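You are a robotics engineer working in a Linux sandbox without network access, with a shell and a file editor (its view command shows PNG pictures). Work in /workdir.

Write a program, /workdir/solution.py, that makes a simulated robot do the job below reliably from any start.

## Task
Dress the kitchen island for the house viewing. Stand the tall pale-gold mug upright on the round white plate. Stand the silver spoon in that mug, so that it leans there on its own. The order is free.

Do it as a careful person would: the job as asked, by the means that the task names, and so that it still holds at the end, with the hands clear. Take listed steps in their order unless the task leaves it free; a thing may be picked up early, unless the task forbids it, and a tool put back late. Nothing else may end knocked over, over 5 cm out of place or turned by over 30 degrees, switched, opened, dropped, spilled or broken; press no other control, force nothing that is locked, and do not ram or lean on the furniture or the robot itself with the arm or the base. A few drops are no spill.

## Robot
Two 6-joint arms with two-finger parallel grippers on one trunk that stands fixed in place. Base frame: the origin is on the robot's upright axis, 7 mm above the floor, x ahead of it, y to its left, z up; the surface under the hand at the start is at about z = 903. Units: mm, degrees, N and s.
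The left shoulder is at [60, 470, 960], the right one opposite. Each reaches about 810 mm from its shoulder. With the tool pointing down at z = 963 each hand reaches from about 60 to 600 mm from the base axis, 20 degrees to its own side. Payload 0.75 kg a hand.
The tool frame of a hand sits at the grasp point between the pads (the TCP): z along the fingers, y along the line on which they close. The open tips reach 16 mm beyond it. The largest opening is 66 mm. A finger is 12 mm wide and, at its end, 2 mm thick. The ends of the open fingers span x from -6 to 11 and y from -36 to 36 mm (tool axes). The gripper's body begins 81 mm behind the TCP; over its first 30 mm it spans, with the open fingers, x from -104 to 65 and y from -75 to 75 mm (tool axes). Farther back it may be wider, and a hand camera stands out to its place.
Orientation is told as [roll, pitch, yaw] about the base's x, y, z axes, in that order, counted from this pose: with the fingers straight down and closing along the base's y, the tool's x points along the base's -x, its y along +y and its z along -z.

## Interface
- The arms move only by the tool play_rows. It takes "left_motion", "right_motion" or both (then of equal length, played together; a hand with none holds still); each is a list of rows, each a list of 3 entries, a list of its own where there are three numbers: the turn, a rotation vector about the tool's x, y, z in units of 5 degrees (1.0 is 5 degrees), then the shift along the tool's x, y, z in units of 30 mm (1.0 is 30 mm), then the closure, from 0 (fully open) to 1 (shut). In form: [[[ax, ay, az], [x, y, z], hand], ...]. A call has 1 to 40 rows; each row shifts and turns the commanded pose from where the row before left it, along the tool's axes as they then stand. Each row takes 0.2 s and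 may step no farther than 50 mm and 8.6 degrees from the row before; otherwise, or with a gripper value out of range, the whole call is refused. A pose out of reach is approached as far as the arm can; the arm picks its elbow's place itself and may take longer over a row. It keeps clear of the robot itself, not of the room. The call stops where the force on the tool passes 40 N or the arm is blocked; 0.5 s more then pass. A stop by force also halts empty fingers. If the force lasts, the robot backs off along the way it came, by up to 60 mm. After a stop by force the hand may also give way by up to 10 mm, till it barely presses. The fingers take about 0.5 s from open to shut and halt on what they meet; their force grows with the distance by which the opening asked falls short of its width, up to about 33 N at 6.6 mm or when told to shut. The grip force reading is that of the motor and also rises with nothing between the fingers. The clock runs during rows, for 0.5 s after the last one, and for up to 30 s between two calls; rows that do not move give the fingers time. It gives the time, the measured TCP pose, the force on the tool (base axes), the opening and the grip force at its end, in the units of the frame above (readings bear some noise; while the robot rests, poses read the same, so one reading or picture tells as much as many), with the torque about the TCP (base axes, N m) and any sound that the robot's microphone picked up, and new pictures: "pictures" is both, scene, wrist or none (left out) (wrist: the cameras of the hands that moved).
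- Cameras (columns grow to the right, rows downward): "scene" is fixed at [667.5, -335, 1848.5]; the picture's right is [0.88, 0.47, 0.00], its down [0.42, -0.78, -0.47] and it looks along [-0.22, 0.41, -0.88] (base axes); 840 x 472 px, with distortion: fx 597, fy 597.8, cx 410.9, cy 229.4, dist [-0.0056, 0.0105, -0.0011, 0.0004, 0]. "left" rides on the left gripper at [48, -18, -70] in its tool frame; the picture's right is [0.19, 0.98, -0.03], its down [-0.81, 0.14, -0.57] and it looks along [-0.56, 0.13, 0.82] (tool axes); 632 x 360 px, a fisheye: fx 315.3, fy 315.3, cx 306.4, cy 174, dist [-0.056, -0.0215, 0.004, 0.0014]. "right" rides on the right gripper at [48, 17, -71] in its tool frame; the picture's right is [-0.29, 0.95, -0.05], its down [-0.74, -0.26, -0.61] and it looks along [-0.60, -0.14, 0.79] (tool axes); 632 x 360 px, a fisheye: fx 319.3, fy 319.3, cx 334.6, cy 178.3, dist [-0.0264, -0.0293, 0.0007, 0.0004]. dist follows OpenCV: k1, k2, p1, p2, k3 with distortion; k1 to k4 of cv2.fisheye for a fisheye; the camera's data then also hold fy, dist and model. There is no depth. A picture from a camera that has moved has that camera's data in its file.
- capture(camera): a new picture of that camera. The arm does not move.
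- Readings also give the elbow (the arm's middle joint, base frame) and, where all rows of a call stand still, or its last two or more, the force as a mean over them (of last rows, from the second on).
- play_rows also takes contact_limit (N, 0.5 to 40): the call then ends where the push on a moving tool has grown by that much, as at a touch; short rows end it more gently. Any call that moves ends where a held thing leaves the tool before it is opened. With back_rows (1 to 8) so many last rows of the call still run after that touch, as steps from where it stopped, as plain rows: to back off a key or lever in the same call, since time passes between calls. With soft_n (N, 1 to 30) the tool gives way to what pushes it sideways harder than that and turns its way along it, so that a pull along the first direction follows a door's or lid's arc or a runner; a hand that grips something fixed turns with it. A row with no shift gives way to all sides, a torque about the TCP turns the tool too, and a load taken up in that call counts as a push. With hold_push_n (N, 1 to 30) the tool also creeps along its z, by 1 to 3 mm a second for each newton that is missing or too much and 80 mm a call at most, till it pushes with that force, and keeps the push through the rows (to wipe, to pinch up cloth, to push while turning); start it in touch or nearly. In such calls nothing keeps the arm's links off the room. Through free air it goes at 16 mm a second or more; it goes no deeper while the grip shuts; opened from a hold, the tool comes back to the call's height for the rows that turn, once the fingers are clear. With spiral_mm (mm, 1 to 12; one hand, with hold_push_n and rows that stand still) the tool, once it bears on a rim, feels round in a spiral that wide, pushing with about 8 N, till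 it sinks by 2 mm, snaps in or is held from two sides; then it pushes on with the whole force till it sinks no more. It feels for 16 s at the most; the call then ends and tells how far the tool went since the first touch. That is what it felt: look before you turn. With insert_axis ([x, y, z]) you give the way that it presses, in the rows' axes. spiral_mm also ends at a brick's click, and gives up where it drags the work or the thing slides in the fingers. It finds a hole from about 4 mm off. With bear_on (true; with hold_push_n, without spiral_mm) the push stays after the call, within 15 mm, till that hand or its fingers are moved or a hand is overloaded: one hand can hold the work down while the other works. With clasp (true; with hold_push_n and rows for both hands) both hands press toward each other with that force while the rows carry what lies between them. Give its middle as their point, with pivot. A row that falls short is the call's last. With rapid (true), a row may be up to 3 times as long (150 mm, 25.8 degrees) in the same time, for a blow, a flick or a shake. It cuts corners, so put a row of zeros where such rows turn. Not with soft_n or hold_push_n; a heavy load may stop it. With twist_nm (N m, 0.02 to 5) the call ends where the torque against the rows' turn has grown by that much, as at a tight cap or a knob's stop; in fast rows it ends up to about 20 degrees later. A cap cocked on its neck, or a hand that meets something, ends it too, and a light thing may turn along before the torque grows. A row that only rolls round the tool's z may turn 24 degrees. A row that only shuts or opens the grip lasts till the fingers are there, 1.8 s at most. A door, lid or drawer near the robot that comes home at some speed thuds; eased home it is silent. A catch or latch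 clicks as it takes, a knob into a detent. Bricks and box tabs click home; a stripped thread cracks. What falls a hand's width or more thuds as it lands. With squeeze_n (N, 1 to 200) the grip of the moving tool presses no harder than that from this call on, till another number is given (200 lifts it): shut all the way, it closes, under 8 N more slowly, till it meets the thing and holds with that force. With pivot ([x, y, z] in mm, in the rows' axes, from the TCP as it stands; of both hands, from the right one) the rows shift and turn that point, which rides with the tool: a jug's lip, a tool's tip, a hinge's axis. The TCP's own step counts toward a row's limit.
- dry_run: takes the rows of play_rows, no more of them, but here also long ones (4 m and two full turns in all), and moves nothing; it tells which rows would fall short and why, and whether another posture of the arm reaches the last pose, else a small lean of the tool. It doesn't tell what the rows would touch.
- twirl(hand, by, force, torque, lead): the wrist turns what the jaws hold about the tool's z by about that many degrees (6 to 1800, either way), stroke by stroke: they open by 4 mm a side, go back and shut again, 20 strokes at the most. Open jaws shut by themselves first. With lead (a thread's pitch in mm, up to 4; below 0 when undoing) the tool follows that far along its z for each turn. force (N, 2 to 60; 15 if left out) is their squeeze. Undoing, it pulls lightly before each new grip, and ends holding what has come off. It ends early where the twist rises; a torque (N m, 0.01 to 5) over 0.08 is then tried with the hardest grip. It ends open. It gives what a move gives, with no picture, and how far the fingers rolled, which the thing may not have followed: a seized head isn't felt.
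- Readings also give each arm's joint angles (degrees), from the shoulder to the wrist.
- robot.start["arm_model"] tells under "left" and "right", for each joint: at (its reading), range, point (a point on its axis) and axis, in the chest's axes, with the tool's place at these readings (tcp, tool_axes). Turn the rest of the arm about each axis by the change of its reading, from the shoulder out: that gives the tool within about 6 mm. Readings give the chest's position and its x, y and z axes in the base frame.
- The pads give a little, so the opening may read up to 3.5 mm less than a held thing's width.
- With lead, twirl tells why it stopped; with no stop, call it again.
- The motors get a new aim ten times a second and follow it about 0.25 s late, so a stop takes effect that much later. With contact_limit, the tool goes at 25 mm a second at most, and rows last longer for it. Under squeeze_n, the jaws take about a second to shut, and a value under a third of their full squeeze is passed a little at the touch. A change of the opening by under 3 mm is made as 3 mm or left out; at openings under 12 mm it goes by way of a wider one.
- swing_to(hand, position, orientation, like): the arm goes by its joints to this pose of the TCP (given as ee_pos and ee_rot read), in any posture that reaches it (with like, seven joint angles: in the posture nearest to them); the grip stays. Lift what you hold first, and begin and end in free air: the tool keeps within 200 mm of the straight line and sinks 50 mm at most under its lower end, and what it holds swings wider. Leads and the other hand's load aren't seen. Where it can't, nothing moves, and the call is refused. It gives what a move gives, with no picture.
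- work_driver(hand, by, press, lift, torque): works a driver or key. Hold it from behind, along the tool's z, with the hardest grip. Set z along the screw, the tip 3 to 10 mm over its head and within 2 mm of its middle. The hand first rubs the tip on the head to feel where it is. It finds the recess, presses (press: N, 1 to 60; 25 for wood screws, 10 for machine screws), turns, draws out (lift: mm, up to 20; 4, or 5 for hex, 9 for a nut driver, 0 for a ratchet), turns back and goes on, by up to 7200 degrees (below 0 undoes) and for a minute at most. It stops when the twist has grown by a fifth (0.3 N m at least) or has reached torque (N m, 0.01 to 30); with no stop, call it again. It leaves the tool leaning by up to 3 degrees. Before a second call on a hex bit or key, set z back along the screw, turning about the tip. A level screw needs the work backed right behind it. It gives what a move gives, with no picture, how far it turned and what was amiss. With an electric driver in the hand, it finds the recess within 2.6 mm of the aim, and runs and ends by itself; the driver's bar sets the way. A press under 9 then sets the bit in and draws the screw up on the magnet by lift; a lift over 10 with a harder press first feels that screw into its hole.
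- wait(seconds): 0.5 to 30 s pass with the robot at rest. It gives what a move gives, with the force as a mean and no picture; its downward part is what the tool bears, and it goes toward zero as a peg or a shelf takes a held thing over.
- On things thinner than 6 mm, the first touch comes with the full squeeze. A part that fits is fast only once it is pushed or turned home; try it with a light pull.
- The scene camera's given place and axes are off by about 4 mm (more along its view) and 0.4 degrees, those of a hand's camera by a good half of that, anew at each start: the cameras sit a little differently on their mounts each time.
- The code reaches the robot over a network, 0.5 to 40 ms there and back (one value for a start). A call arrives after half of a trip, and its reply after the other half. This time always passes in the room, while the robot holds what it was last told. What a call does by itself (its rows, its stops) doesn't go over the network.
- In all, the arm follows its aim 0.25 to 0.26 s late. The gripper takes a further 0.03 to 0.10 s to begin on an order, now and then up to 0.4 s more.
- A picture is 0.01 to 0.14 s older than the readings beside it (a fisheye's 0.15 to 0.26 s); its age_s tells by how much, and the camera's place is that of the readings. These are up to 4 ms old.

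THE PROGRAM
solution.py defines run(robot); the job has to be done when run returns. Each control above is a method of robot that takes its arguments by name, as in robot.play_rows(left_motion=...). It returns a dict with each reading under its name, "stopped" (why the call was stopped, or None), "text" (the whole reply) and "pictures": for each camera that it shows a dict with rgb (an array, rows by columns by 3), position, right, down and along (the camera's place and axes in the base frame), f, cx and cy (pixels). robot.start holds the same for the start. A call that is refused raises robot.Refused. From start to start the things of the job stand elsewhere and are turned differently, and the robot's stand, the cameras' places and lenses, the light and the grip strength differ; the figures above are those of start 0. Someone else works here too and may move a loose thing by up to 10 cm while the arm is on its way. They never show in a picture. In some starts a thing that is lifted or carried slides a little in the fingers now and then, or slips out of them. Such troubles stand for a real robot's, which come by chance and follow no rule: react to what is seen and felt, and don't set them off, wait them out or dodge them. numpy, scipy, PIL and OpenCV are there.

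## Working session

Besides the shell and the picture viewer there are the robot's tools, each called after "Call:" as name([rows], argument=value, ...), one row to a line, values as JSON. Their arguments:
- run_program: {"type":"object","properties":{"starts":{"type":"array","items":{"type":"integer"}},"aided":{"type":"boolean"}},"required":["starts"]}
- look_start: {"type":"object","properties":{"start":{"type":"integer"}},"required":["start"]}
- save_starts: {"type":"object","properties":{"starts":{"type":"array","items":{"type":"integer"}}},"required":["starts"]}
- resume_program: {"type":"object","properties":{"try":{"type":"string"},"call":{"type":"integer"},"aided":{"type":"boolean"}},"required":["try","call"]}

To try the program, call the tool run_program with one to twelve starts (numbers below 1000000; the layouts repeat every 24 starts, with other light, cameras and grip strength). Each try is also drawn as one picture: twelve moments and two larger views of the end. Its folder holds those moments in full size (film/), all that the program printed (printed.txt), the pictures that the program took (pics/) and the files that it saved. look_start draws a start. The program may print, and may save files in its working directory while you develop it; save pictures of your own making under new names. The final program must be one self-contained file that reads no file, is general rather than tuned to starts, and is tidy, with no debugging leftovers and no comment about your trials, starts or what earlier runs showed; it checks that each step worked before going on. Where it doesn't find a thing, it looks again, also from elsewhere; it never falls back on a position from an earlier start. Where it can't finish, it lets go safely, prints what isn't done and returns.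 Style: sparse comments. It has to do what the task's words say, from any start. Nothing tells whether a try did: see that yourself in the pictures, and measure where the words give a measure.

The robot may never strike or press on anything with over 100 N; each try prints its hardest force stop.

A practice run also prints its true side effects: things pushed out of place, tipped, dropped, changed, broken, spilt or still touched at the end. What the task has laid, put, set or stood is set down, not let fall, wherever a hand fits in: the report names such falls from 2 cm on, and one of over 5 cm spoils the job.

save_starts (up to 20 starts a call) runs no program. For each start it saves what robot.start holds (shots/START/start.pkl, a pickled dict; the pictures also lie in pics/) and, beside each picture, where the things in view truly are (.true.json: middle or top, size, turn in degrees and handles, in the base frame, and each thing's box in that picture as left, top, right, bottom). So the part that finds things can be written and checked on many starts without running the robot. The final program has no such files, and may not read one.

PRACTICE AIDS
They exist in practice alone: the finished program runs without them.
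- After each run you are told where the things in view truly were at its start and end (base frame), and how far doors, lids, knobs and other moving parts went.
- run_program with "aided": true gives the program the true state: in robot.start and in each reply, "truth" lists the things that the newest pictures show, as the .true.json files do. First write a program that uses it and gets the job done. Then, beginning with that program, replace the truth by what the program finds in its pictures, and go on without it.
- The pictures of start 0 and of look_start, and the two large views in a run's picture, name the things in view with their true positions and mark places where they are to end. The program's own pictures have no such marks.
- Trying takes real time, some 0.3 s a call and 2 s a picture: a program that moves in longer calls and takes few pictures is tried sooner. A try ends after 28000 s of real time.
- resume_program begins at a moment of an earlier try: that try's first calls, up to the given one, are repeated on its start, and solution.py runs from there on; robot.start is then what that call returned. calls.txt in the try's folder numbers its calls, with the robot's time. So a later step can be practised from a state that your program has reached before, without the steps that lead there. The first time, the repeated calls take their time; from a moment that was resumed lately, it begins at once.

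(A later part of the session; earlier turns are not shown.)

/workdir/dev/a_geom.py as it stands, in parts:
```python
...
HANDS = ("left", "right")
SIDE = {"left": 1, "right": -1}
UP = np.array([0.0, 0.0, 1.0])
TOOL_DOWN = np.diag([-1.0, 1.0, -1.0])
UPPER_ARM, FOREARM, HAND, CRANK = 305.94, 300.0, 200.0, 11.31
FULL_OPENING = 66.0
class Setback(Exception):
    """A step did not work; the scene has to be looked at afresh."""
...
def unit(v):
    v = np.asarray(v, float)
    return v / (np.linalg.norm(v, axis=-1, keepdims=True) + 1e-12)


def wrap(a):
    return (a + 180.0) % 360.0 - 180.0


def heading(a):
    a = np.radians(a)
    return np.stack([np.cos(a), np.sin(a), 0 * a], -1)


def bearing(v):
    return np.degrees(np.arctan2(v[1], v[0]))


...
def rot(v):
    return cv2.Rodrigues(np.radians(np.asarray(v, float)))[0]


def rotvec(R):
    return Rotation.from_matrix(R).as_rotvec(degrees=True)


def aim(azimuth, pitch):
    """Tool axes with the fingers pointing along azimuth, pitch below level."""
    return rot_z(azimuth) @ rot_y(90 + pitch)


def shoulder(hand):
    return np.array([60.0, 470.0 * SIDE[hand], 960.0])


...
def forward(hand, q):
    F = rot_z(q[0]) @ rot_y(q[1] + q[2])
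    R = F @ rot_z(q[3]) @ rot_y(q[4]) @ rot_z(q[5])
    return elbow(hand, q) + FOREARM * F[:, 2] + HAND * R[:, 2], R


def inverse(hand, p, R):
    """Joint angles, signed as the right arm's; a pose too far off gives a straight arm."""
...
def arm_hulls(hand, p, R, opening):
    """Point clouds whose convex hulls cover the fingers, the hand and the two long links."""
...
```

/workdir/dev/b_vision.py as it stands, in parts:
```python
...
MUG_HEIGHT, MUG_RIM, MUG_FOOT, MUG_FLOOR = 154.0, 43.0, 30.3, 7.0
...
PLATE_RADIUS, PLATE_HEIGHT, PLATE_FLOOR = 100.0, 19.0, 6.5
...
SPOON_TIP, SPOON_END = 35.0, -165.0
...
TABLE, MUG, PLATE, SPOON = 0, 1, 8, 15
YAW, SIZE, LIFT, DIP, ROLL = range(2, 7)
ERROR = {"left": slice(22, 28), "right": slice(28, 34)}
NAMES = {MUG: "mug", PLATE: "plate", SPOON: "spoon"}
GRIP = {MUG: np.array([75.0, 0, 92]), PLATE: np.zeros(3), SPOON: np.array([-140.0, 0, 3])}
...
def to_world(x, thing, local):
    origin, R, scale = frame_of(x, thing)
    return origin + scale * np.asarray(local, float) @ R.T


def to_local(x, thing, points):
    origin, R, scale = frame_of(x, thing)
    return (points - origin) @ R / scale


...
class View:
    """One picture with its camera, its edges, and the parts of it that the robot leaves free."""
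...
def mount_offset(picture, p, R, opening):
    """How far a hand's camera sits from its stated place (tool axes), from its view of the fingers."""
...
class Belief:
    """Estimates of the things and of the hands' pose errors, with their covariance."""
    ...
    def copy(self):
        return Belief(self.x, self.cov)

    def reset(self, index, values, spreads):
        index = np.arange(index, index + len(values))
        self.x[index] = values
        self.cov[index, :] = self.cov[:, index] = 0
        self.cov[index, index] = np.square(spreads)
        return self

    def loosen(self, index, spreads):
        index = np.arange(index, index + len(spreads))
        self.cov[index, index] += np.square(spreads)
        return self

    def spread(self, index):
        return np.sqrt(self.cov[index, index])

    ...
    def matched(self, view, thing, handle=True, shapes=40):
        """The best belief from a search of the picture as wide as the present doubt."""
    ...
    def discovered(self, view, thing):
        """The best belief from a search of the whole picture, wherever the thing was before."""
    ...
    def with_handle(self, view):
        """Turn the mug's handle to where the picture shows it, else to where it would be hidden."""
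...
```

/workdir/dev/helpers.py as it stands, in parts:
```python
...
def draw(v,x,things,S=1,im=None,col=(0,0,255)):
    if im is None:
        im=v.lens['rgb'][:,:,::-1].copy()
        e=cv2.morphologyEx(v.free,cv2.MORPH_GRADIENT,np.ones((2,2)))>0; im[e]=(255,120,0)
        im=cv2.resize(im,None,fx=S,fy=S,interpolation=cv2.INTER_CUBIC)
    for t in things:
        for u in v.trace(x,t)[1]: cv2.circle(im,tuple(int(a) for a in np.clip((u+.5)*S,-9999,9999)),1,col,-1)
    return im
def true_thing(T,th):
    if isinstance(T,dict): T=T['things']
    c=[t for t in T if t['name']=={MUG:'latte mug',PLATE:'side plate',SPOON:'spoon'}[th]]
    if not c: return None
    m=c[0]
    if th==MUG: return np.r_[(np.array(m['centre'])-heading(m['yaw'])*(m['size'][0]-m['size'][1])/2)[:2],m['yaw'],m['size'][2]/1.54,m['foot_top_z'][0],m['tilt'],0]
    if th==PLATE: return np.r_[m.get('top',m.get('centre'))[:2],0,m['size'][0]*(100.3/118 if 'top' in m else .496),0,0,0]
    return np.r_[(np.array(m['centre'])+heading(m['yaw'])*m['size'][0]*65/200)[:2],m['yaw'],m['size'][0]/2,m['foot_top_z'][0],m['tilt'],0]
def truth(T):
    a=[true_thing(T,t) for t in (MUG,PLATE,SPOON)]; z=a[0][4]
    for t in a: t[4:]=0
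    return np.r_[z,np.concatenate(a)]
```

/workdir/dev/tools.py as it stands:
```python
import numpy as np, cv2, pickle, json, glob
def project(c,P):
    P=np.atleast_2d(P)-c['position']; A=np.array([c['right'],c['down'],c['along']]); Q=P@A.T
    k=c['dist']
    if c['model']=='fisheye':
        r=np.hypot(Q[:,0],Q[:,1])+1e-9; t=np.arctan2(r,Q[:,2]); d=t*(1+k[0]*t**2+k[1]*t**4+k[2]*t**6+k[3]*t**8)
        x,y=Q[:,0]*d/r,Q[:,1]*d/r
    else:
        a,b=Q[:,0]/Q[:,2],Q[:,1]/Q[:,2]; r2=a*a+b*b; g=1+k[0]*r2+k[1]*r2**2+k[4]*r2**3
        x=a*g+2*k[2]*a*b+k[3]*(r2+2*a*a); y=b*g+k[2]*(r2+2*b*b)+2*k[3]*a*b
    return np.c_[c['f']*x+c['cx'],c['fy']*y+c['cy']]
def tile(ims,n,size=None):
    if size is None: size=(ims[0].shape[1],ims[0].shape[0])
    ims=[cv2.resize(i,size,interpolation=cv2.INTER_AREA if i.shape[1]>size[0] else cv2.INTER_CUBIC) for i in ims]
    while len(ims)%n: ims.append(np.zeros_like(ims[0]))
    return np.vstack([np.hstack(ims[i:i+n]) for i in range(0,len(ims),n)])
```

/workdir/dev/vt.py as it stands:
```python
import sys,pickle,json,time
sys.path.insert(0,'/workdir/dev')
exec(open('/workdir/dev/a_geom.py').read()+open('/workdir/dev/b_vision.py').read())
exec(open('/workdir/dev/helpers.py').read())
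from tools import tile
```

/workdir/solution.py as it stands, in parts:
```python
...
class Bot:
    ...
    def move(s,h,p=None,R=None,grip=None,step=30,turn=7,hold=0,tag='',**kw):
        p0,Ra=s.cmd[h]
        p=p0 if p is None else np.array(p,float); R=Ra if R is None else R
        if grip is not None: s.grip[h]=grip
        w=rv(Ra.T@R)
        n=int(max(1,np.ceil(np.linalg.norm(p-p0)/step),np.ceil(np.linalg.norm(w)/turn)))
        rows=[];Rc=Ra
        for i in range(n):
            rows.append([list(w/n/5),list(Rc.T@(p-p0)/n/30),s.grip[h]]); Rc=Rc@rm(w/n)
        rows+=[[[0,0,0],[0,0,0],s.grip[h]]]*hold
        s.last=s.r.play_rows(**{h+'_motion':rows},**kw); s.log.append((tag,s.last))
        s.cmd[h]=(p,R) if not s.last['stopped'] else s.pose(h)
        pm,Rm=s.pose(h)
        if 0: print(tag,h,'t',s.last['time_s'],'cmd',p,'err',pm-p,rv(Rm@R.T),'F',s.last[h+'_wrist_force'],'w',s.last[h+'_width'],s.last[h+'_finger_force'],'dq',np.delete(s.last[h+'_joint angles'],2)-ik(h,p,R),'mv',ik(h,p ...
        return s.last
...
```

View /tmp/o.png

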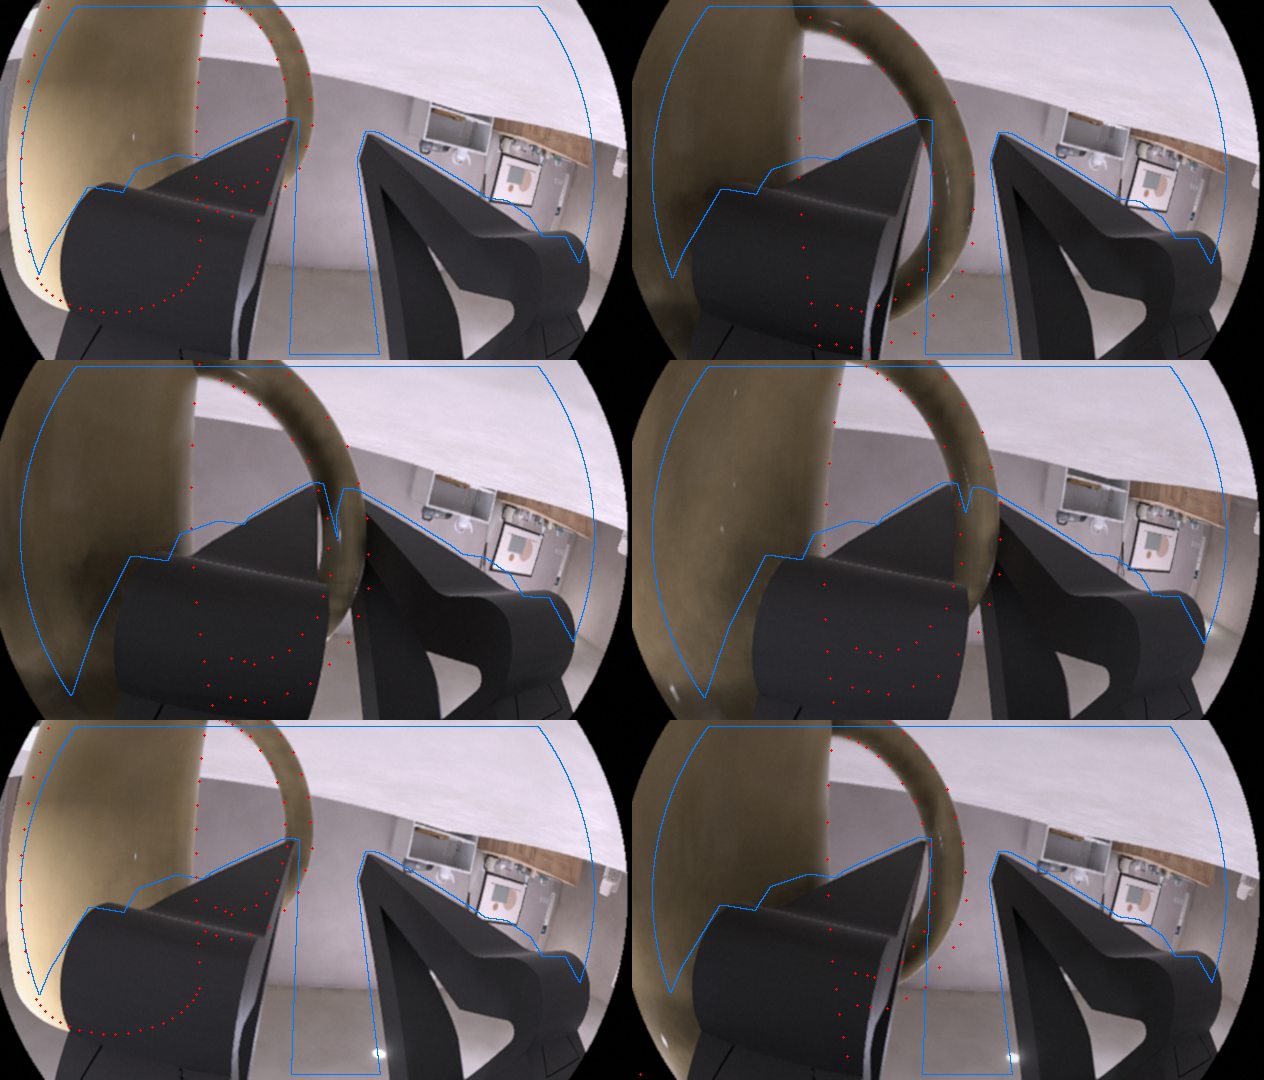

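```bash
cd /workdir && cat > dev/c_motion.py <<'EOF'


# ------------------------------------------------------------------ motion

JOINT_LOW = np.array([-130, -90, 27, -150, 12, -168])
JOINT_HIGH = np.array([130, 68, 168, 150, 122, 168])


def leeway(hand, poses):
    """Degrees by which the joints stay off their limits and off a straight wrist."""
    q = np.array([inverse(hand, *pose) for pose in poses])
    return min((q - JOINT_LOW).min(), (JOINT_HIGH - q).min())


def eased(steps):
    s = np.linspace(0, 1, int(1.5 * steps) + 2)[1:]
    return s * s * (3 - 2 * s)


def line(start, goal, step=12.0):
    shift, turn = goal[0] - start[0], rotvec(goal[1] @ start[1].T)
    steps = max(np.linalg.norm(shift), 4 * np.linalg.norm(turn)) / step
    return [(start[0] + s * shift, rot(s * turn) @ start[1]) for s in eased(steps)]


def raised(pose, height):
    return pose[0] + height * UP, pose[1]


def room(x, hand, poses, opening=FULL_OPENING, table=True):
    """Least gap between the arm and the mug (with a spoon in it), or the flat things on the island."""
    points = np.vstack([hull for pose in poses for hull in arm_hulls(hand, *pose, opening)])
    local = to_local(x, MUG, points)
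    beside = np.hypot(local[:, 0] - np.clip(local[:, 0], 0, 32), local[:, 1]) - 48
    gaps = np.maximum(beside, local[:, 2] - MUG_HEIGHT - 50)
    if table:
        gaps = np.minimum(gaps, np.maximum(points[:, 2] - x[TABLE] - PLATE_HEIGHT, 230 - points[:, 0]))
    return gaps.min()


class Arm:
    """One arm, steered in believed true poses, with the give of its joints made up for."""

    def __init__(self, rig, hand):
        self.rig, self.hand = rig, hand
        self.order, self.closure = self.reading, 1 - min(self.width / FULL_OPENING, 1)
        self.learnt = np.zeros((2, 6))
        self.home = np.array([270.0, 690.0 * SIDE[hand], 1150.0]), aim(25 * SIDE[hand], 80)
        self.mount = mount_offset(rig.picture(hand), *self.reading, self.width)

    @property
    def reading(self):
        turn = Rotation.from_euler("xyz", self.rig.reply[self.hand + "_ee_rot"], degrees=True)
        return np.array(self.rig.reply[self.hand + "_ee_pos"], float), turn.as_matrix() @ TOOL_DOWN

    @property
    def pose(self):
        (p, R), error = self.reading, self.rig.x[ERROR[self.hand]]
        return p + error[:3], rot(error[3:]) @ R

    @property
    def width(self):
        return self.rig.reply[self.hand + "_width"]

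    def joints(self, pose):
        error = self.rig.x[ERROR[self.hand]]
        return inverse(self.hand, pose[0] - error[:3], rot(error[3:]).T @ pose[1])

    def lags(self, q):
        """Reading minus order of each joint, while its angle grows and while it shrinks."""
        out = (UPPER_ARM * np.sin(np.radians(q[1] + CRANK)) + FOREARM * np.sin(np.radians(q[1] + q[2]))) / 500 - 1
        return self.learnt + [[-0.2, -0.1 + 1.6 * out, -0.6 - 0.9 * out, 0, 0, 0],
                              [0.2, 2.5 + 3.5 * out, 0.4 - 1.7 * out, 0, 0, 0]]

    def play(self, orders, rest=1):
        rows = []
        for p, R in orders:
            shift, turn = p - self.order[0], rotvec(self.order[1].T @ R)
            parts = int(max(np.linalg.norm(shift) / 48, np.linalg.norm(turn) / 8.4)) + 1
            for i in range(parts):
                axes = self.order[1] @ rot(turn * i / parts)
                rows.append([(turn / parts / 5).tolist(), (shift @ axes / parts / 30).tolist(), self.closure])
            self.order = p, R
        rows += [[[0, 0, 0], [0, 0, 0], self.closure]] * rest
        for first in range(0, len(rows), 40):
            self.rig.reply = self.rig.robot.play_rows(**{self.hand + "_motion": rows[first:first + 40]})
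            if self.rig.reply["stopped"] or "out of reach" in self.rig.reply["text"]:
                self.order = self.reading
                raise Setback(self.rig.reply["stopped"] or "a pose was out of reach")

    def follow(self, poses, learn=True, rest=1):
        q = inverse(self.hand, *self.reading)
        lag, orders = q - inverse(self.hand, *self.order), []
        for pose in poses:
            goal = self.joints(pose)
            goal[2] = max(goal[2], JOINT_LOW[2] - 4)
            bounds = self.lags(goal)
            lag, q = np.clip(lag - 12 * wrap(goal - q), *bounds), goal
            orders.append(forward(self.hand, q - lag))
        self.play(orders, rest)
        if learn:
            miss = np.clip(wrap(inverse(self.hand, *self.reading) - q), -1.5, 1.5)
            self.learnt = np.clip(self.learnt + np.where(lag == bounds, 1.0, 0.5) * miss, -3, 3)

    def move(self, goal, step=12.0, within=2.0):
        for _ in range(4):
            self.follow(line(self.pose, goal, step))
            if np.linalg.norm(self.pose[0] - goal[0]) < within:
                return
        if np.linalg.norm(self.pose[0] - goal[0]) > within + 5:
            raise Setback(f"the {self.hand} hand does not get to its place")

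    def travel(self, goal):
        """Go by the joints through free air, lifting the whole arm as far as the things require."""
        start, end = self.joints(self.pose), self.joints(goal)
        routes = []
        for lifts in np.ndindex(3, 3):
            stops = [start, *(q - np.eye(6)[1] * min(15 * n, q[1] - JOINT_LOW[1])
                              for q, n in zip((start, end), lifts)), end]
            route = [forward(self.hand, a + s * (b - a)) for a, b in zip(stops, stops[1:])
                     for s in eased(np.max(abs(b - a) / [5, 5, 6, 10, 8, 10]))]
            gaps = [min(room(self.rig.x, self.hand, [pose]), 90) for pose in route[::2]]
            routes.append((min(gaps) + 0.1 * np.mean(gaps) - 2 * sum(lifts), route))
        self.follow(max(routes, key=lambda item: item[0])[1])
        self.rig.belief.loosen(ERROR[self.hand].start, 0.6 * Belief.HAND_SPREAD)

    def park(self):
        if np.linalg.norm(self.reading[0] - self.home[0]) > 50:
            self.closure = 0.0
            self.travel(self.home)
        self.rig.belief.reset(ERROR[self.hand].start, np.zeros(6), Belief.HAND_SPREAD)

    def grip(self, opening):
        self.closure = 1 - opening / FULL_OPENING
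        self.play([], rest=5)

    def touch_down(self, goal, beyond):
        """Sink to the goal, or at most that far beyond it, till something bears the hand."""
        self.follow(line(self.pose, raised(goal, 20), 6))
        for height in np.arange(12, -beyond - 1, -4):
            self.follow(line(self.pose, raised(goal, height), 4), learn=False)
            if self.pose[0][2] - goal[0][2] - height > 4:
                return True
        return False
EOF
cat > dev/d_task.py <<'EOF'


# --------------------------------------------------------------------- job

SURE = {MUG: 0.45, PLATE: 0.55, SPOON: 0.38}
HANDLE_PITCH, HANDLE_OPENING, CARRY_HEIGHT = 22.0, 31.0, 38.0
HANDLE_PINCH, SPOON_PINCH = np.array([3.0, 0, 9]), np.array([3.0, 0, 14])


def with_mug(x, place, yaw, lift):
    x = x.copy()
    x[[MUG, MUG + 1, MUG + YAW, MUG + LIFT, MUG + DIP, MUG + ROLL]] = *place, yaw, lift, 0, 0
    return x


def place_of(x, thing):
    return x[thing:thing + 2].copy()


def off_plate(x, place):
    return np.linalg.norm(place - place_of(x, PLATE))


def handle_pose(x, back=0.0, aside=0.0):
    """One finger through the mug's handle and the other outside it, or that far short of it."""
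    yaw = x[MUG + YAW]
    R = aim(yaw - 90, HANDLE_PITCH)
    return to_world(x, MUG, GRIP[MUG]) - R @ HANDLE_PINCH - back * heading(yaw - 90) - aside * heading(yaw), R


def carry_route(x, goal, steps=5):
    start, end = (with_mug(y, place_of(y, MUG), y[MUG + YAW], CARRY_HEIGHT) for y in (x, goal))
    return [handle_pose(start + s * (end - start)) for s in [0, *eased(steps)]]


def handle_leeway(hand, x):
    return leeway(hand, [handle_pose(x, back) for back in (0, 60, 120)] + [raised(handle_pose(x), CARRY_HEIGHT)])


def onto_plate(hand, x):
    """The easiest way for a hand to set the mug on the plate: its leeway and the outcome."""
    floor, turns = PLATE_FLOOR * x[PLATE + SIZE] / 100, np.arange(-120, 121, 6)
    goals = [with_mug(x, place_of(x, PLATE), x[MUG + YAW] + turn, floor) for turn in turns]
    margins = [handle_leeway(hand, goal) for goal in goals]
    margins = np.array([min(m, leeway(hand, carry_route(x, goal))) if m > 0 else m for m, goal in zip(margins, goals)])
    best = np.argmax(np.minimum(margins, 18) - 0.03 * abs(turns))
    return min(margins[best], handle_leeway(hand, x)), goals[best]


def pinch_pose(point, azimuth, pitch):
    R = aim(azimuth, pitch)
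    return point - R @ SPOON_PINCH, R


def over_mug(x, height):
    """Where the spoon is gripped when its tip hangs that far over the mug's floor."""
    return to_world(x, MUG, MUG_FLOOR * UP) + ((SPOON_TIP - GRIP[SPOON][0]) * x[SPOON + SIZE] / 100 + height) * UP


def mug_depth(x):
    return (MUG_HEIGHT - MUG_FLOOR) * x[MUG + SIZE] / 100


def spoon_stance(hand, x):
    """Leeway, azimuth and pitch of the hand that lowers the spoon into the mug."""
    outward = bearing(place_of(x, MUG) - shoulder(hand)[:2])
    points = [over_mug(x, height) for height in np.linspace(0, mug_depth(x) + 25, 3)]
    points.append(points[0] + 15 * heading(outward))
    options = []
    for pitch in (25, 15, 5):
        for aside in (0, -15, 15, -30, 30, -50, 50):
            margin = leeway(hand, [pinch_pose(point, outward + aside, pitch) for point in points])
            turn = abs(wrap(x[SPOON + YAW] + 180 - outward) - aside)
            options.append((min(margin, 10) + 0.2 * pitch - 0.02 * turn, margin, outward + aside, pitch))
    return max(options)[1:]


def spoon_grasp(hand, x):
    """Leeway, skew and pitch of the hand that takes the lying spoon by the end of its handle."""
    options = []
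    for skew in (0, -15, 15):
        for pitch in (105, 95, 85, 115, 75, 125):
            pose = pinch_pose(to_world(x, SPOON, GRIP[SPOON]), x[SPOON + YAW] + 180 + skew, pitch)
            margin = leeway(hand, [pose, raised(pose, 50)])
            if margin > 0:
                margin = min(margin, room(x, hand, [pose], table=False) - 20)
            if margin > 6:
                return margin, skew, pitch
            options.append((margin, skew, pitch))
    return max(options)


def spoon_hand(x):
    """The hand that can stand the spoon in the mug as things are, if any."""
    for hand in sorted(HANDS, key=lambda hand: -SIDE[hand] * x[SPOON + 1]):
        if spoon_grasp(hand, x)[0] > 0 and spoon_stance(hand, x)[0] > 4:
            return hand
    return None


def off_spoon(x, place):
    spine = to_world(x, SPOON, np.linspace([SPOON_END, 0, 0], [SPOON_TIP, 0, 0], 11))
    return np.linalg.norm(spine[:, :2] - place, axis=1).min()


class Job:
    def __init__(self, robot):
        self.robot, self.reply, self.belief = robot, robot.start, Belief()
        self.arms = {hand: Arm(self, hand) for hand in HANDS}
        self.spoon_in = False

    @property
    def x(self):
        return self.belief.x

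    # Looking

    def picture(self, camera):
        return self.robot.capture(camera=camera)["pictures"][camera]

    def view(self, camera):
        picture = dict(self.picture(camera))
        if camera in self.arms:
            picture["position"] = picture["position"] + self.arms[camera].reading[1] @ self.arms[camera].mount
        return View(camera, picture, {hand: (*arm.reading, arm.width) for hand, arm in self.arms.items()}, self.x)

    def accept(self, belief, thing):
        if belief.score > SURE[thing]:
            self.belief = belief
        return belief.score > SURE[thing]

    def confirm(self, view, thing):
        """Whether the thing shows about where it is believed to be."""
        return self.accept(self.belief.copy().loosen(thing, [2, 2, 1, 0.3]).matched(view, thing), thing)

    def find(self, view, thing):
        return self.confirm(view, thing) or self.accept(self.belief.discovered(view, thing), thing)

    def watch(self, arm, point, distances):
        """Bring a hand's camera to bear on a point, if the arm can."""
        outward = bearing(point - shoulder(arm.hand))
        for distance in distances:
            for pitch in (80, 70, 60, 50):
                R = aim(outward, pitch)
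                pose = point - distance * R @ unit([-0.42, 0, 1]), R
                if leeway(arm.hand, [pose]) > 3 and room(self.x, arm.hand, [pose]) > 70:
                    arm.closure = 0.0
                    arm.travel(pose)
                    return True
        return False

    def survey(self):
        for arm in self.arms.values():
            arm.park()
        view = self.view("scene")
        for thing in (MUG, PLATE) if self.spoon_in else (MUG, PLATE, SPOON):
            if not self.find(view, thing):
                raise Setback(f"the {NAMES[thing]} is not to be seen")

    def mug_on_plate(self):
        return off_plate(self.x, place_of(self.x, MUG)) < 24

    # The mug

    def stopover(self):
        """A hand and a free spot on the island from which the job can go on."""
        x = self.x
        places = np.array([place_of(x, thing) for thing in (MUG, PLATE) + (() if self.spoon_in else (SPOON,))])
        low, high = places.min(0) - [30, 60], places.max(0) + [0, 60]
        options = []
        for place in np.mgrid[low[0]:high[0]:30, low[1]:high[1]:30].reshape(2, -1).T:
            gap = min(off_plate(x, place) - x[PLATE + SIZE] / 100 * PLATE_RADIUS,
                      200 if self.spoon_in else off_spoon(x, place) - 20)
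            if gap < 55:
                continue
            for turn in range(-60, 61, 15):
                goal = with_mug(x, place, x[MUG + YAW] + turn, 0)
                margins = {hand: handle_leeway(hand, goal) for hand in HANDS}
                options.append((gap, turn, goal, margins))
        return options

    def take_mug(self, arm):
        for back, aside in ((140, 25), (85, 15), (45, 0)):
            pose = handle_pose(self.x, back, aside)
            arm.travel(pose) if back == 140 else arm.move(pose, within=6)
            self.belief.loosen(ERROR[arm.hand].start, 0.2 * Belief.HAND_SPREAD)
            if not self.confirm(self.view(arm.hand), MUG):
                raise Setback("the mug is not where it was")
        arm.grip(HANDLE_OPENING)
        arm.move(handle_pose(self.x, 22), 6)
        self.view(arm.hand)
        arm.move(handle_pose(self.x), 5, within=2.5)
        self.view(arm.hand)
        arm.grip(0)
        if not 4 < arm.width < 14:
            raise Setback("the fingers have missed the mug's handle")

    def move_mug(self, arm, goal):
        self.take_mug(arm)
        start = self.x.copy()
        goal = with_mug(start, place_of(goal, MUG), start[MUG + YAW] + wrap(goal[MUG + YAW] - start[MUG + YAW]), goal[MUG + LIFT])
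        steps = max(np.linalg.norm(place_of(goal - start, MUG)) / 16, abs(goal - start)[MUG + YAW] / 3)
        route = carry_route(start, goal, steps)
        arm.move(route[0], 6, within=6)
        self.belief.x = with_mug(self.x, place_of(start, MUG), start[MUG + YAW], CARRY_HEIGHT)
        self.view(arm.hand), self.view("scene")
        arm.follow(route)
        self.belief.x = with_mug(self.x, place_of(goal, MUG), goal[MUG + YAW], CARRY_HEIGHT)
        self.view(arm.hand), self.view("scene")
        arm.touch_down(handle_pose(goal), 16)
        self.belief.x = goal
        self.belief.loosen(MUG, [8, 8, 6])
        self.view(arm.hand)
        arm.grip(HANDLE_OPENING)
        p, R = arm.pose
        arm.follow(line((p, R), (p - 120 * heading(goal[MUG + YAW] - 90), R), 8))
        self.confirm(self.view(arm.hand), MUG)

    # The spoon

    def stand_spoon(self, arm):
        other = self.arms[HANDS[arm.hand == "left"]]
        _, skew, pitch = spoon_grasp(arm.hand, self.x)

        def grasp():
            return pinch_pose(to_world(self.x, SPOON, GRIP[SPOON]), self.x[SPOON + YAW] + 180 + skew, pitch)

        self.belief.loosen(SPOON + SIZE, [4])
        for reach in (1.0, 0.7, 0.4, 0.0):
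            pose = raised((grasp()[0] + reach * 30 * heading(self.x[SPOON + YAW]), grasp()[1]), 50 + 100 * reach)
            if leeway(arm.hand, [pose]) > 0:
                break
        arm.travel(pose)
        if not self.confirm(self.view(arm.hand), SPOON):
            raise Setback("the spoon is not where it was")
        self.watch(other, to_world(self.x, MUG, MUG_HEIGHT * UP), (220, 270, 330, 400, 480))
        arm.closure = 0.4
        arm.move(raised(grasp(), 45), within=6)
        self.belief.loosen(ERROR[arm.hand].start, 0.2 * Belief.HAND_SPREAD)
        if not self.confirm(self.view(arm.hand), SPOON):
            raise Setback("the spoon is not where it was")
        arm.touch_down(grasp(), 28)
        arm.grip(0)
        self.view(arm.hand)
        if not 5 < arm.width < 17:
            raise Setback("the fingers have missed the spoon")

        _, azimuth, level = spoon_stance(arm.hand, self.x)
        point = arm.pose[0] + arm.pose[1] @ SPOON_PINCH
        outward = bearing(point - shoulder(arm.hand))
        first = outward + wrap(self.x[SPOON + YAW] + 180 + skew - outward)
        middle = outward + azimuth - bearing(place_of(self.x, MUG) - shoulder(arm.hand)[:2])
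        top = over_mug(self.x, mug_depth(self.x) + 25)
        rise = top[2] - point[2]
        route = [pinch_pose(point + s * rise * UP, first + s * (middle - first), pitch + s * (level - pitch))
                 for s in eased(26)]
        print("erect leeway", leeway(arm.hand, route))
        arm.follow(route, rest=0)
        arm.move(pinch_pose(top, azimuth, level), 16, within=4)
        self.hang(arm, azimuth)
        for camera in (other.hand, "scene"):
            view = self.view(camera)
            self.confirm(view, MUG)
            self.confirm(view, SPOON)
        miss = place_of(self.x, MUG) - to_world(self.x, SPOON, [10, 0, 9])[:2]
        above = arm.pose[0] + [*miss, 0], arm.pose[1]
        arm.move(above, 6, within=3)
        arm.follow(line(arm.pose, raised(above, -80), 8))
        self.view(other.hand)
        final = pinch_pose(over_mug(self.x, 0) - 15 * heading(azimuth), azimuth, level)
        arm.touch_down(final, 8)
        self.view(other.hand), self.view(arm.hand)
        arm.grip(45)
        p, R = arm.pose
        arm.follow(line((p, R), (p - 70 * heading(azimuth) + 70 * UP, R), 8))
        self.view(other.hand)
        self.spoon_in = True

    # The whole

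    def next_step(self):
        x = self.x
        margin, goal, hand = max(((*onto_plate(hand, x), hand) for hand in HANDS), key=lambda item: item[0])
        spoon_first = not self.spoon_in and (self.mug_on_plate() or spoon_hand(goal) is None)
        if spoon_first and spoon_hand(x):
            return self.stand_spoon(self.arms[spoon_hand(x)])
        if margin > 0 and not spoon_first:
            return self.move_mug(self.arms[hand], goal)
        finisher = min(HANDS, key=lambda hand: off_plate(x, shoulder(hand)[:2]))
        hand = max(HANDS, key=lambda hand: handle_leeway(hand, x))
        options = [(min(m[hand], m[finisher], 20) + 0.1 * min(gap, 100) - 0.02 * abs(turn), goal)
                   for gap, turn, goal, m in self.stopover() if min(m[hand], m[finisher]) > 3]
        for _, goal in sorted(options, key=lambda item: -item[0]):
            if (leeway(hand, carry_route(x, goal)) > 0 and (not spoon_first or spoon_hand(goal))
                    and onto_plate(finisher, goal)[0] > 0):
                return self.move_mug(self.arms[hand], goal)
        raise Setback("no way is found to bring the things together")

    def run(self):
        for turn in range(7):
            try:
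                self.survey()
                if self.spoon_in and self.mug_on_plate():
                    print("Done")
                    return
                if turn == 0 or self.belief.spread(MUG + YAW) > 8:
                    arm = min(self.arms.values(), key=lambda arm: np.linalg.norm(place_of(self.x, MUG) - shoulder(arm.hand)[:2]))
                    self.watch(arm, to_world(self.x, MUG, [15, 0, 90]), (200, 240, 300))
                    view = self.view(arm.hand)
                    if not self.accept(self.belief.matched(view, MUG, False).with_handle(view), MUG):
                        raise Setback("the mug is not where it was")
                    arm.park()
                self.next_step()
            except Setback as trouble:
                print("Setback:", trouble)
                for arm in self.arms.values():
                    if room(self.x, arm.hand, [arm.pose]) < 30:
                        arm.grip(max(arm.width, HANDLE_OPENING))
                        p, R = arm.pose
                        arm.follow(line((p, R), (p - 90 * R[:, 2], R), 8))


def run(robot):
    Job(robot).run()
EOF
cat > dev/z_debug.py <<'EOF'

import pickle, time, traceback
LOG=[]; VIEWS=[]; S={'truth':{}, 'job':None}
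def note(*a):
    LOG.append(f"[{S['job'].reply['time_s'] if S['job'] else 0:6.1f} #{S.get('n',0)}] "+' '.join(str(b) for b in a))
class Spy:
    def __init__(s,r): s.r=r; s.start=r.start; s.Refused=r.Refused
    def __getattr__(s,k):
        def f(**kw):
            rep=getattr(s.r,k)(**kw); S['n']=S.get('n',0)+1
            if rep.get('truth') is not None: S['truth']=rep['truth']
            if rep.get('stopped'): note('STOPPED',rep['stopped'])
            for l in rep.get('text','').split('\n'):
                if any(w in l for w in ('sound','thud','heard','reach','clear')): note('TEXT',l[:200])
            return rep
        return f
def tr(th):
    T=S['truth']; T=T['things'] if isinstance(T,dict) and T else T
    c=[t for t in T if t['name']=={MUG:'latte mug',PLATE:'side plate',SPOON:'spoon'}[th] and 'centre' in t]
    return f"{NAMES[th]}{np.int_(c[0]['centre'])} y{c[0]['yaw']:.0f} t{c[0]['tilt']} z{c[0]['foot_top_z'][0]:.0f}" if c else ''
def hook(cls,name,before=None,after=None):
    if not hasattr(cls,name): return
    f=getattr(cls,name)
    def g(self,*a,**k):
        if before: before(self,*a,**k)
        r=f(self,*a,**k)
        if after: after(self,r,*a,**k)
        return r
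    setattr(cls,name,g)
def a_view(j,v,cam):
    S['job']=j
    VIEWS.append(dict(name=cam,pic=v.lens,arms={h:(*a.reading,a.width) for h,a in j.arms.items()},x=j.x.copy(),cov=j.belief.cov.copy(),truth=S['truth'],fits=[],by=traceback.extract_stack()[-3].name,im=draw(v,j.x,())))
    v.k=len(VIEWS)-1; S['v']=v; note('view',v.k,cam,VIEWS[-1]['by'],tr(MUG),tr(SPOON),tr(PLATE))
def a_accept(j,ok,b,th,*a,**k):
    v=S['v']; t=true_thing(S['truth'],th) if len(S['truth']) else None
    VIEWS[v.k]['fits'].append((th,b.x.copy(),b.score,ok)); draw(v,b.x,(th,),im=VIEWS[v.k]['im'],col=(0,200,0) if ok else (0,0,255))
    if b.x[th]>-1000: note('   fit',NAMES[th],round(b.score,2),'OK' if ok else 'NO',b.x[th:th+7],'tab',round(b.x[0],1),'err',None if t is None else (b.x[th:th+4]-t[:4]),'hand',b.x[ERROR[v.name]] if v.name in ERROR else '')
def a_follow(arm,r,poses,*a,**k):
    note('follow',arm.hand,len(poses),poses[-1][0],'miss',arm.pose[0]-poses[-1][0],rotvec(arm.pose[1]@poses[-1][1].T),'F',np.array(arm.rig.reply[arm.hand+'_wrist_force']),'w',arm.width,'q',np.int_(inverse(arm.hand,*arm.reading)),*((tr(MUG),tr(SPOON)) if arm.closure>.3 else ()))
hook(Job,'view',after=a_view); hook(Job,'accept',after=a_accept); hook(Arm,'follow',after=a_follow)
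hook(Arm,'grip',after=lambda arm,r,o,*a,**k: note('grip',arm.hand,o,arm.width,arm.rig.reply[arm.hand+'_finger_force'],tr(MUG),tr(SPOON)))
hook(Arm,'touch_down',after=lambda arm,r,g,*a,**k: note('touch',r,round(arm.pose[0][2]-g[0][2],1)))
for n in ('survey','move_mug','stand_spoon','draw_spoon','recover'):
    hook(Job,n,before=lambda j,*a,n=n,**k: note('==',n,*[getattr(b,'hand',b[MUG:MUG+5] if isinstance(b,np.ndarray) else b) for b in a]))
_print=print
def print(*a): note('PRINT',*a); _print(*a)
_run=run
def run(robot):
    try: _run(Spy(robot))
    except Exception: print(traceback.format_exc())
    _print('t',S['job'].reply['time_s'],'calls',S['n'],'views',len(VIEWS))
    open('log.txt','w').write('\n'.join(LOG)+'\n')
    for i,v in enumerate(VIEWS):
        im=v.pop('im'); cv2.putText(im,f"{i} {v['name']} {v['by']} "+' '.join(f'{f[2]:.2f}' for f in v['fits']),(5,im.shape[0]-8),0,.7,(0,255,255),2); cv2.imwrite(f'o{i:02d}.jpg',im)
    pickle.dump(VIEWS,open('views.pkl','wb'))
EOF
cat > dev/mk.sh <<'EOF'
#!/bin/bash
cd /workdir
cat dev/a_geom.py dev/b_vision.py dev/c_motion.py dev/d_task.py > solution.py
[ "$1" = final ] || cat dev/helpers.py dev/z_debug.py $1 >> solution.py
python3 -m py_compile solution.py; rm -rf __pycache__
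EOF
chmod +x dev/mk.sh; dev/mk.sh
cat > dev/sheet.py <<'EOF'
import sys,glob,cv2
from tools import tile
fs=sorted(glob.glob(f'/workdir/runs/{sys.argv[1]}/**/o[0-9]*.jpg',recursive=True))
if len(sys.argv)>2: fs=[fs[i] for i in eval(sys.argv[2]) if i<len(fs)]
n=2 if len(fs)<=4 else 3 if len(fs)<=12 else 4
w={2:760,3:560,4:440}[n]
cv2.imwrite('/tmp/o.png',tile([cv2.imread(f) for f in fs],n,(w,w*9//16)))
EOF
sed -i "s#open('/workdir/dev/b_vision.py').read())#open('/workdir/dev/b_vision.py').read()+open('/workdir/dev/c_motion.py').read()+open('/workdir/dev/d_task.py').read())#" dev/vt.py
cat > dev/t5.py <<'EOF'
from vt import *
class Fake(Job):
    def __init__(s,t):
        s.belief=Belief(); s.belief.x[:22]=t; s.spoon_in=False; s.arms={h:h for h in HANDS}; s.out=[]
    def move_mug(s,h,goal):
        s.out.append(f'{h[0]}:mug{np.int_(goal[1:4])}({handle_leeway(h,s.x):.0f},{leeway(h,carry_route(s.x,goal)):.0f},{handle_leeway(h,goal):.0f})'); s.belief.x=goal
    def stand_spoon(s,h):
        s.out.append(f'{h[0]}:spoon{np.int_(spoon_grasp(h,s.x))}{np.int_(spoon_stance(h,s.x))}'); s.spoon_in=True
for n in range(24):
    j=Fake(truth(json.load(open(f'shots/{n}/pics/000_scene.true.json'))['things'])); t0=time.time()
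    try:
        for i in range(5):
            if j.spoon_in and j.mug_on_plate(): break
            j.next_step()
    except Setback as e: j.out.append(str(e))
    print(n,*j.out,round(time.time()-t0,1))
EOF
OMP_NUM_THREADS=1 python3 dev/t5.py
```

```text
0 l:mug[474  74  91](16,16,39) r:spoon[ 35   0 105][ 9 37  5] l:mug[704  94  91](39,25,23) 1.2
1 l:mug[479  27  92](27,27,43) r:spoon[ 37   0 105][10 34 25] l:mug[678  77  92](43,28,26) 0.3
2 l:mug[520 -87  90](32,20,20) r:mug[ 709 -213   96](29,20,17) r:spoon[ 36   0 105][9 6 5] 0.3
3 l:mug[543 -58  89](35,28,27) r:spoon[ 48   0 105][ 9 25 15] 0.1
4 l:mug[467  96  97](26,27,46) r:spoon[ 13   0 105][ 9 39  5] l:mug[706 101  97](46,22,21) 0.4
5 l:mug[497 -14 100](18,18,33) r:spoon[ 43   0 105][12 31 25] r:mug[697 -96 112](25,12,8) 0.4
6 l:mug[470 113  91](19,19,37) r:spoon[ 36   0 105][ 9 39  5] l:mug[651  78  91](37,28,26) 0.7
7 l:mug[460  27  93](30,30,46) r:spoon[ 39   0 105][ 9 36 15] l:mug[660  70  93](46,31,29) 0.4
8 r:spoon[ 44   0 105][ 9 37  5] l:mug[ 456 -102   91](38,26,24) r:mug[681 -72 115](38,15,7) 0.3
9 l:mug[469   2 105](28,28,36) r:spoon[ 45   0 105][ 8 34 25] r:mug[670 -54 117](27,12,7) 0.4
10 l:mug[498   0 115](20,20,22) r:spoon[ 43   0 105][13 32 25] r:mug[691 -79 115](23,13,6) 0.3
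11 l:mug[489 -12  99](17,17,34) r:mug[ 687 -128  105](24,19,15) r:spoon[ 44   0 105][ 5 13  5] 0.4
12 l:mug[598  -5  88](25,25,28) r:spoon[ 44   0 105][ 9 25  5] 0.1
13 l:mug[690 448  71](25,18,18) l:spoon[11  0 95][  9 -31  15] 0.1
14 l:mug[459  58 119](28,28,22) r:spoon[ 47   0 105][ 8 37 15] l:mug[643 -38  71](22,12,10) 0.4
15 no way is found to bring the things together 0.4
16 no way is found to bring the things together 0.1
17 r:spoon[ 36   0 105][ 9 34  5] l:mug[483 -86  94](41,24,24) r:mug[ 704 -116  112](35,15,6) 0.3
18 l:mug[ 475 -119   86](31,20,20) r:mug[ 678 -226   86](36,27,26) r:spoon[ 46   0 105][ 8  6 15] 0.4
19 l:mug[460 -27 103](28,28,33) r:mug[ 657 -130  103](32,22,19) r:spoon[ 47   0 105][10 14  5] 0.4
20 r:spoon[ 42   0 105][ 9 36  5] l:mug[465 -88  91](38,30,28) r:mug[679 -88 109](35,10,8) 0.3
21 l:mug[ 450 -109   92](42,24,23) r:mug[ 662 -141   98](40,25,24) r:spoon[ 44   0 105][ 9 13  5] 0.4
22 no way is found to bring the things together 0.2
23 l:mug[578  -5  96](33,29,28) r:spoon[ 12   0 105][ 9 26  5] 0.1
```

Call:
run_program(starts=[3,0,19], aided=true)

```text
start 3: the program ran to its end; ended at 127 s after 58 calls; force stops 0; side effects: dessert spoon is still touched; picture: runs/014_start3/film.png
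truly, at the start (base frame, mm): latte mug middle [469.0, 123.0, 987.0], turned 89.0 degrees; side plate top [543.0, -58.0, 916.0], turned 179.0 degrees; spoon middle [464.0, -265.0, 919.0], turned 89.0 degrees; gold mug top [469.0, 105.0, 917.0], turned 89.0 degrees; side plate middle [543.0, -58.0, 920.0], turned 179.0 degrees
truly, at the end (base frame, mm): latte mug middle [541.0, -44.0, 993.0], turned 86.0 degrees; side plate top [543.0, -58.0, 916.0], turned 179.0 degrees; spoon middle [513.0, -74.0, 1183.0], turned -146.0 degrees; gold mug top [539.0, -61.0, 923.0], turned 86.0 degrees; side plate middle [543.0, -58.0, 920.0], turned 179.0 degrees
erect leeway 32.66687843537376
Traceback (most recent call last):
  File "solution.py", line 1029, in run
    try: _run(Spy(robot))
         ~~~~^^^^^^^^^^^^
  File "solution.py", line 958, in run
    Job(robot).run()
    ~~~~~~~~~~~~~~^^
  File "solution.py", line 947, in run
    self.next_step()
    ~~~~~~~~~~~~~~^^
  File "solution.py", line 920, in next_step
    return self.stand_spoon(self.arms[spoon_hand(x)])
           ~~~~~~~~~~~~~~~~^^^^^^^^^^^^^^^^^^^^^^^^^^
  File "solution.py", line 1006, in g
    r=f(self,*a,**k)
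  File "solution.py", line 894, in stand_spoon
    self.hang(arm, azimuth)
    ^^^^^^^^^
AttributeError: 'Job' object has no attribute 'hang'

t 126.8 calls 58 views 17

start 0: the program ran to its end; ended at 118 s after 52 calls; force stops 0; side effects: gold mug tipped; dessert spoon is still touched; picture: runs/014_start0/film.png
truly, at the start (base frame, mm): latte mug middle [504.0, 277.0, 981.0], turned 91.0 degrees; side plate top [704.0, 94.0, 909.0], turned -82.0 degrees; spoon middle [507.0, -110.0, 912.0], turned 91.0 degrees
truly, at the end (base frame, mm): latte mug middle [486.0, 173.0, 968.0], turned 92.0 degrees; side plate top [704.0, 94.0, 909.0], turned -82.0 degrees; spoon middle [487.0, 108.0, 1161.0], turned 36.0 degrees; gold mug top [475.0, 113.0, 926.0], turned 92.0 degrees; side plate middle [704.0, 94.0, 913.0], turned -82.0 degrees
erect leeway 2.627566789543721
Traceback (most recent call last):
  File "solution.py", line 1029, in run
    try: _run(Spy(robot))
         ~~~~^^^^^^^^^^^^
  File "solution.py", line 958, in run
    Job(robot).run()
    ~~~~~~~~~~~~~~^^
  File "solution.py", line 947, in run
    self.next_step()
    ~~~~~~~~~~~~~~^^
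  File "solution.py", line 920, in next_step
    return self.stand_spoon(self.arms[spoon_hand(x)])
           ~~~~~~~~~~~~~~~~^^^^^^^^^^^^^^^^^^^^^^^^^^
  File "solution.py", line 1006, in g
    r=f(self,*a,**k)
  File "solution.py", line 894, in stand_spoon
    self.hang(arm, azimuth)
    ^^^^^^^^^
AttributeError: 'Job' object has no attribute 'hang'

t 118.3 calls 52 views 17

start 19: the program ran to its end; ended at 77 s after 28 calls; force stops 0; side effects: gold mug tipped; picture: runs/014_start19/film.png
truly, at the start (base frame, mm): latte mug middle [501.0, 146.0, 988.0], turned 88.0 degrees; side plate top [657.0, -130.0, 917.0], turned -21.0 degrees; spoon middle [488.0, -241.0, 920.0], turned 88.0 degrees; side plate middle [657.0, -130.0, 921.0], turned -21.0 degrees
truly, at the end (base frame, mm): latte mug middle [589.0, 271.0, 940.0], turned 151.0 degrees; side plate top [657.0, -130.0, 917.0], turned -21.0 degrees; spoon middle [488.0, -241.0, 920.0], turned 88.0 degrees; gold mug top [572.0, 201.0, 941.0], turned 151.0 degrees
Setback: the mug is not where it was
Setback: the mug is not to be seen
Setback: the mug is not to be seen
Setback: the mug is not to be seen
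Setback: the mug is not where it was
Setback: no way is found to bring the things together
Setback: the mug is not where it was
t 76.9 calls 28 views 12
```

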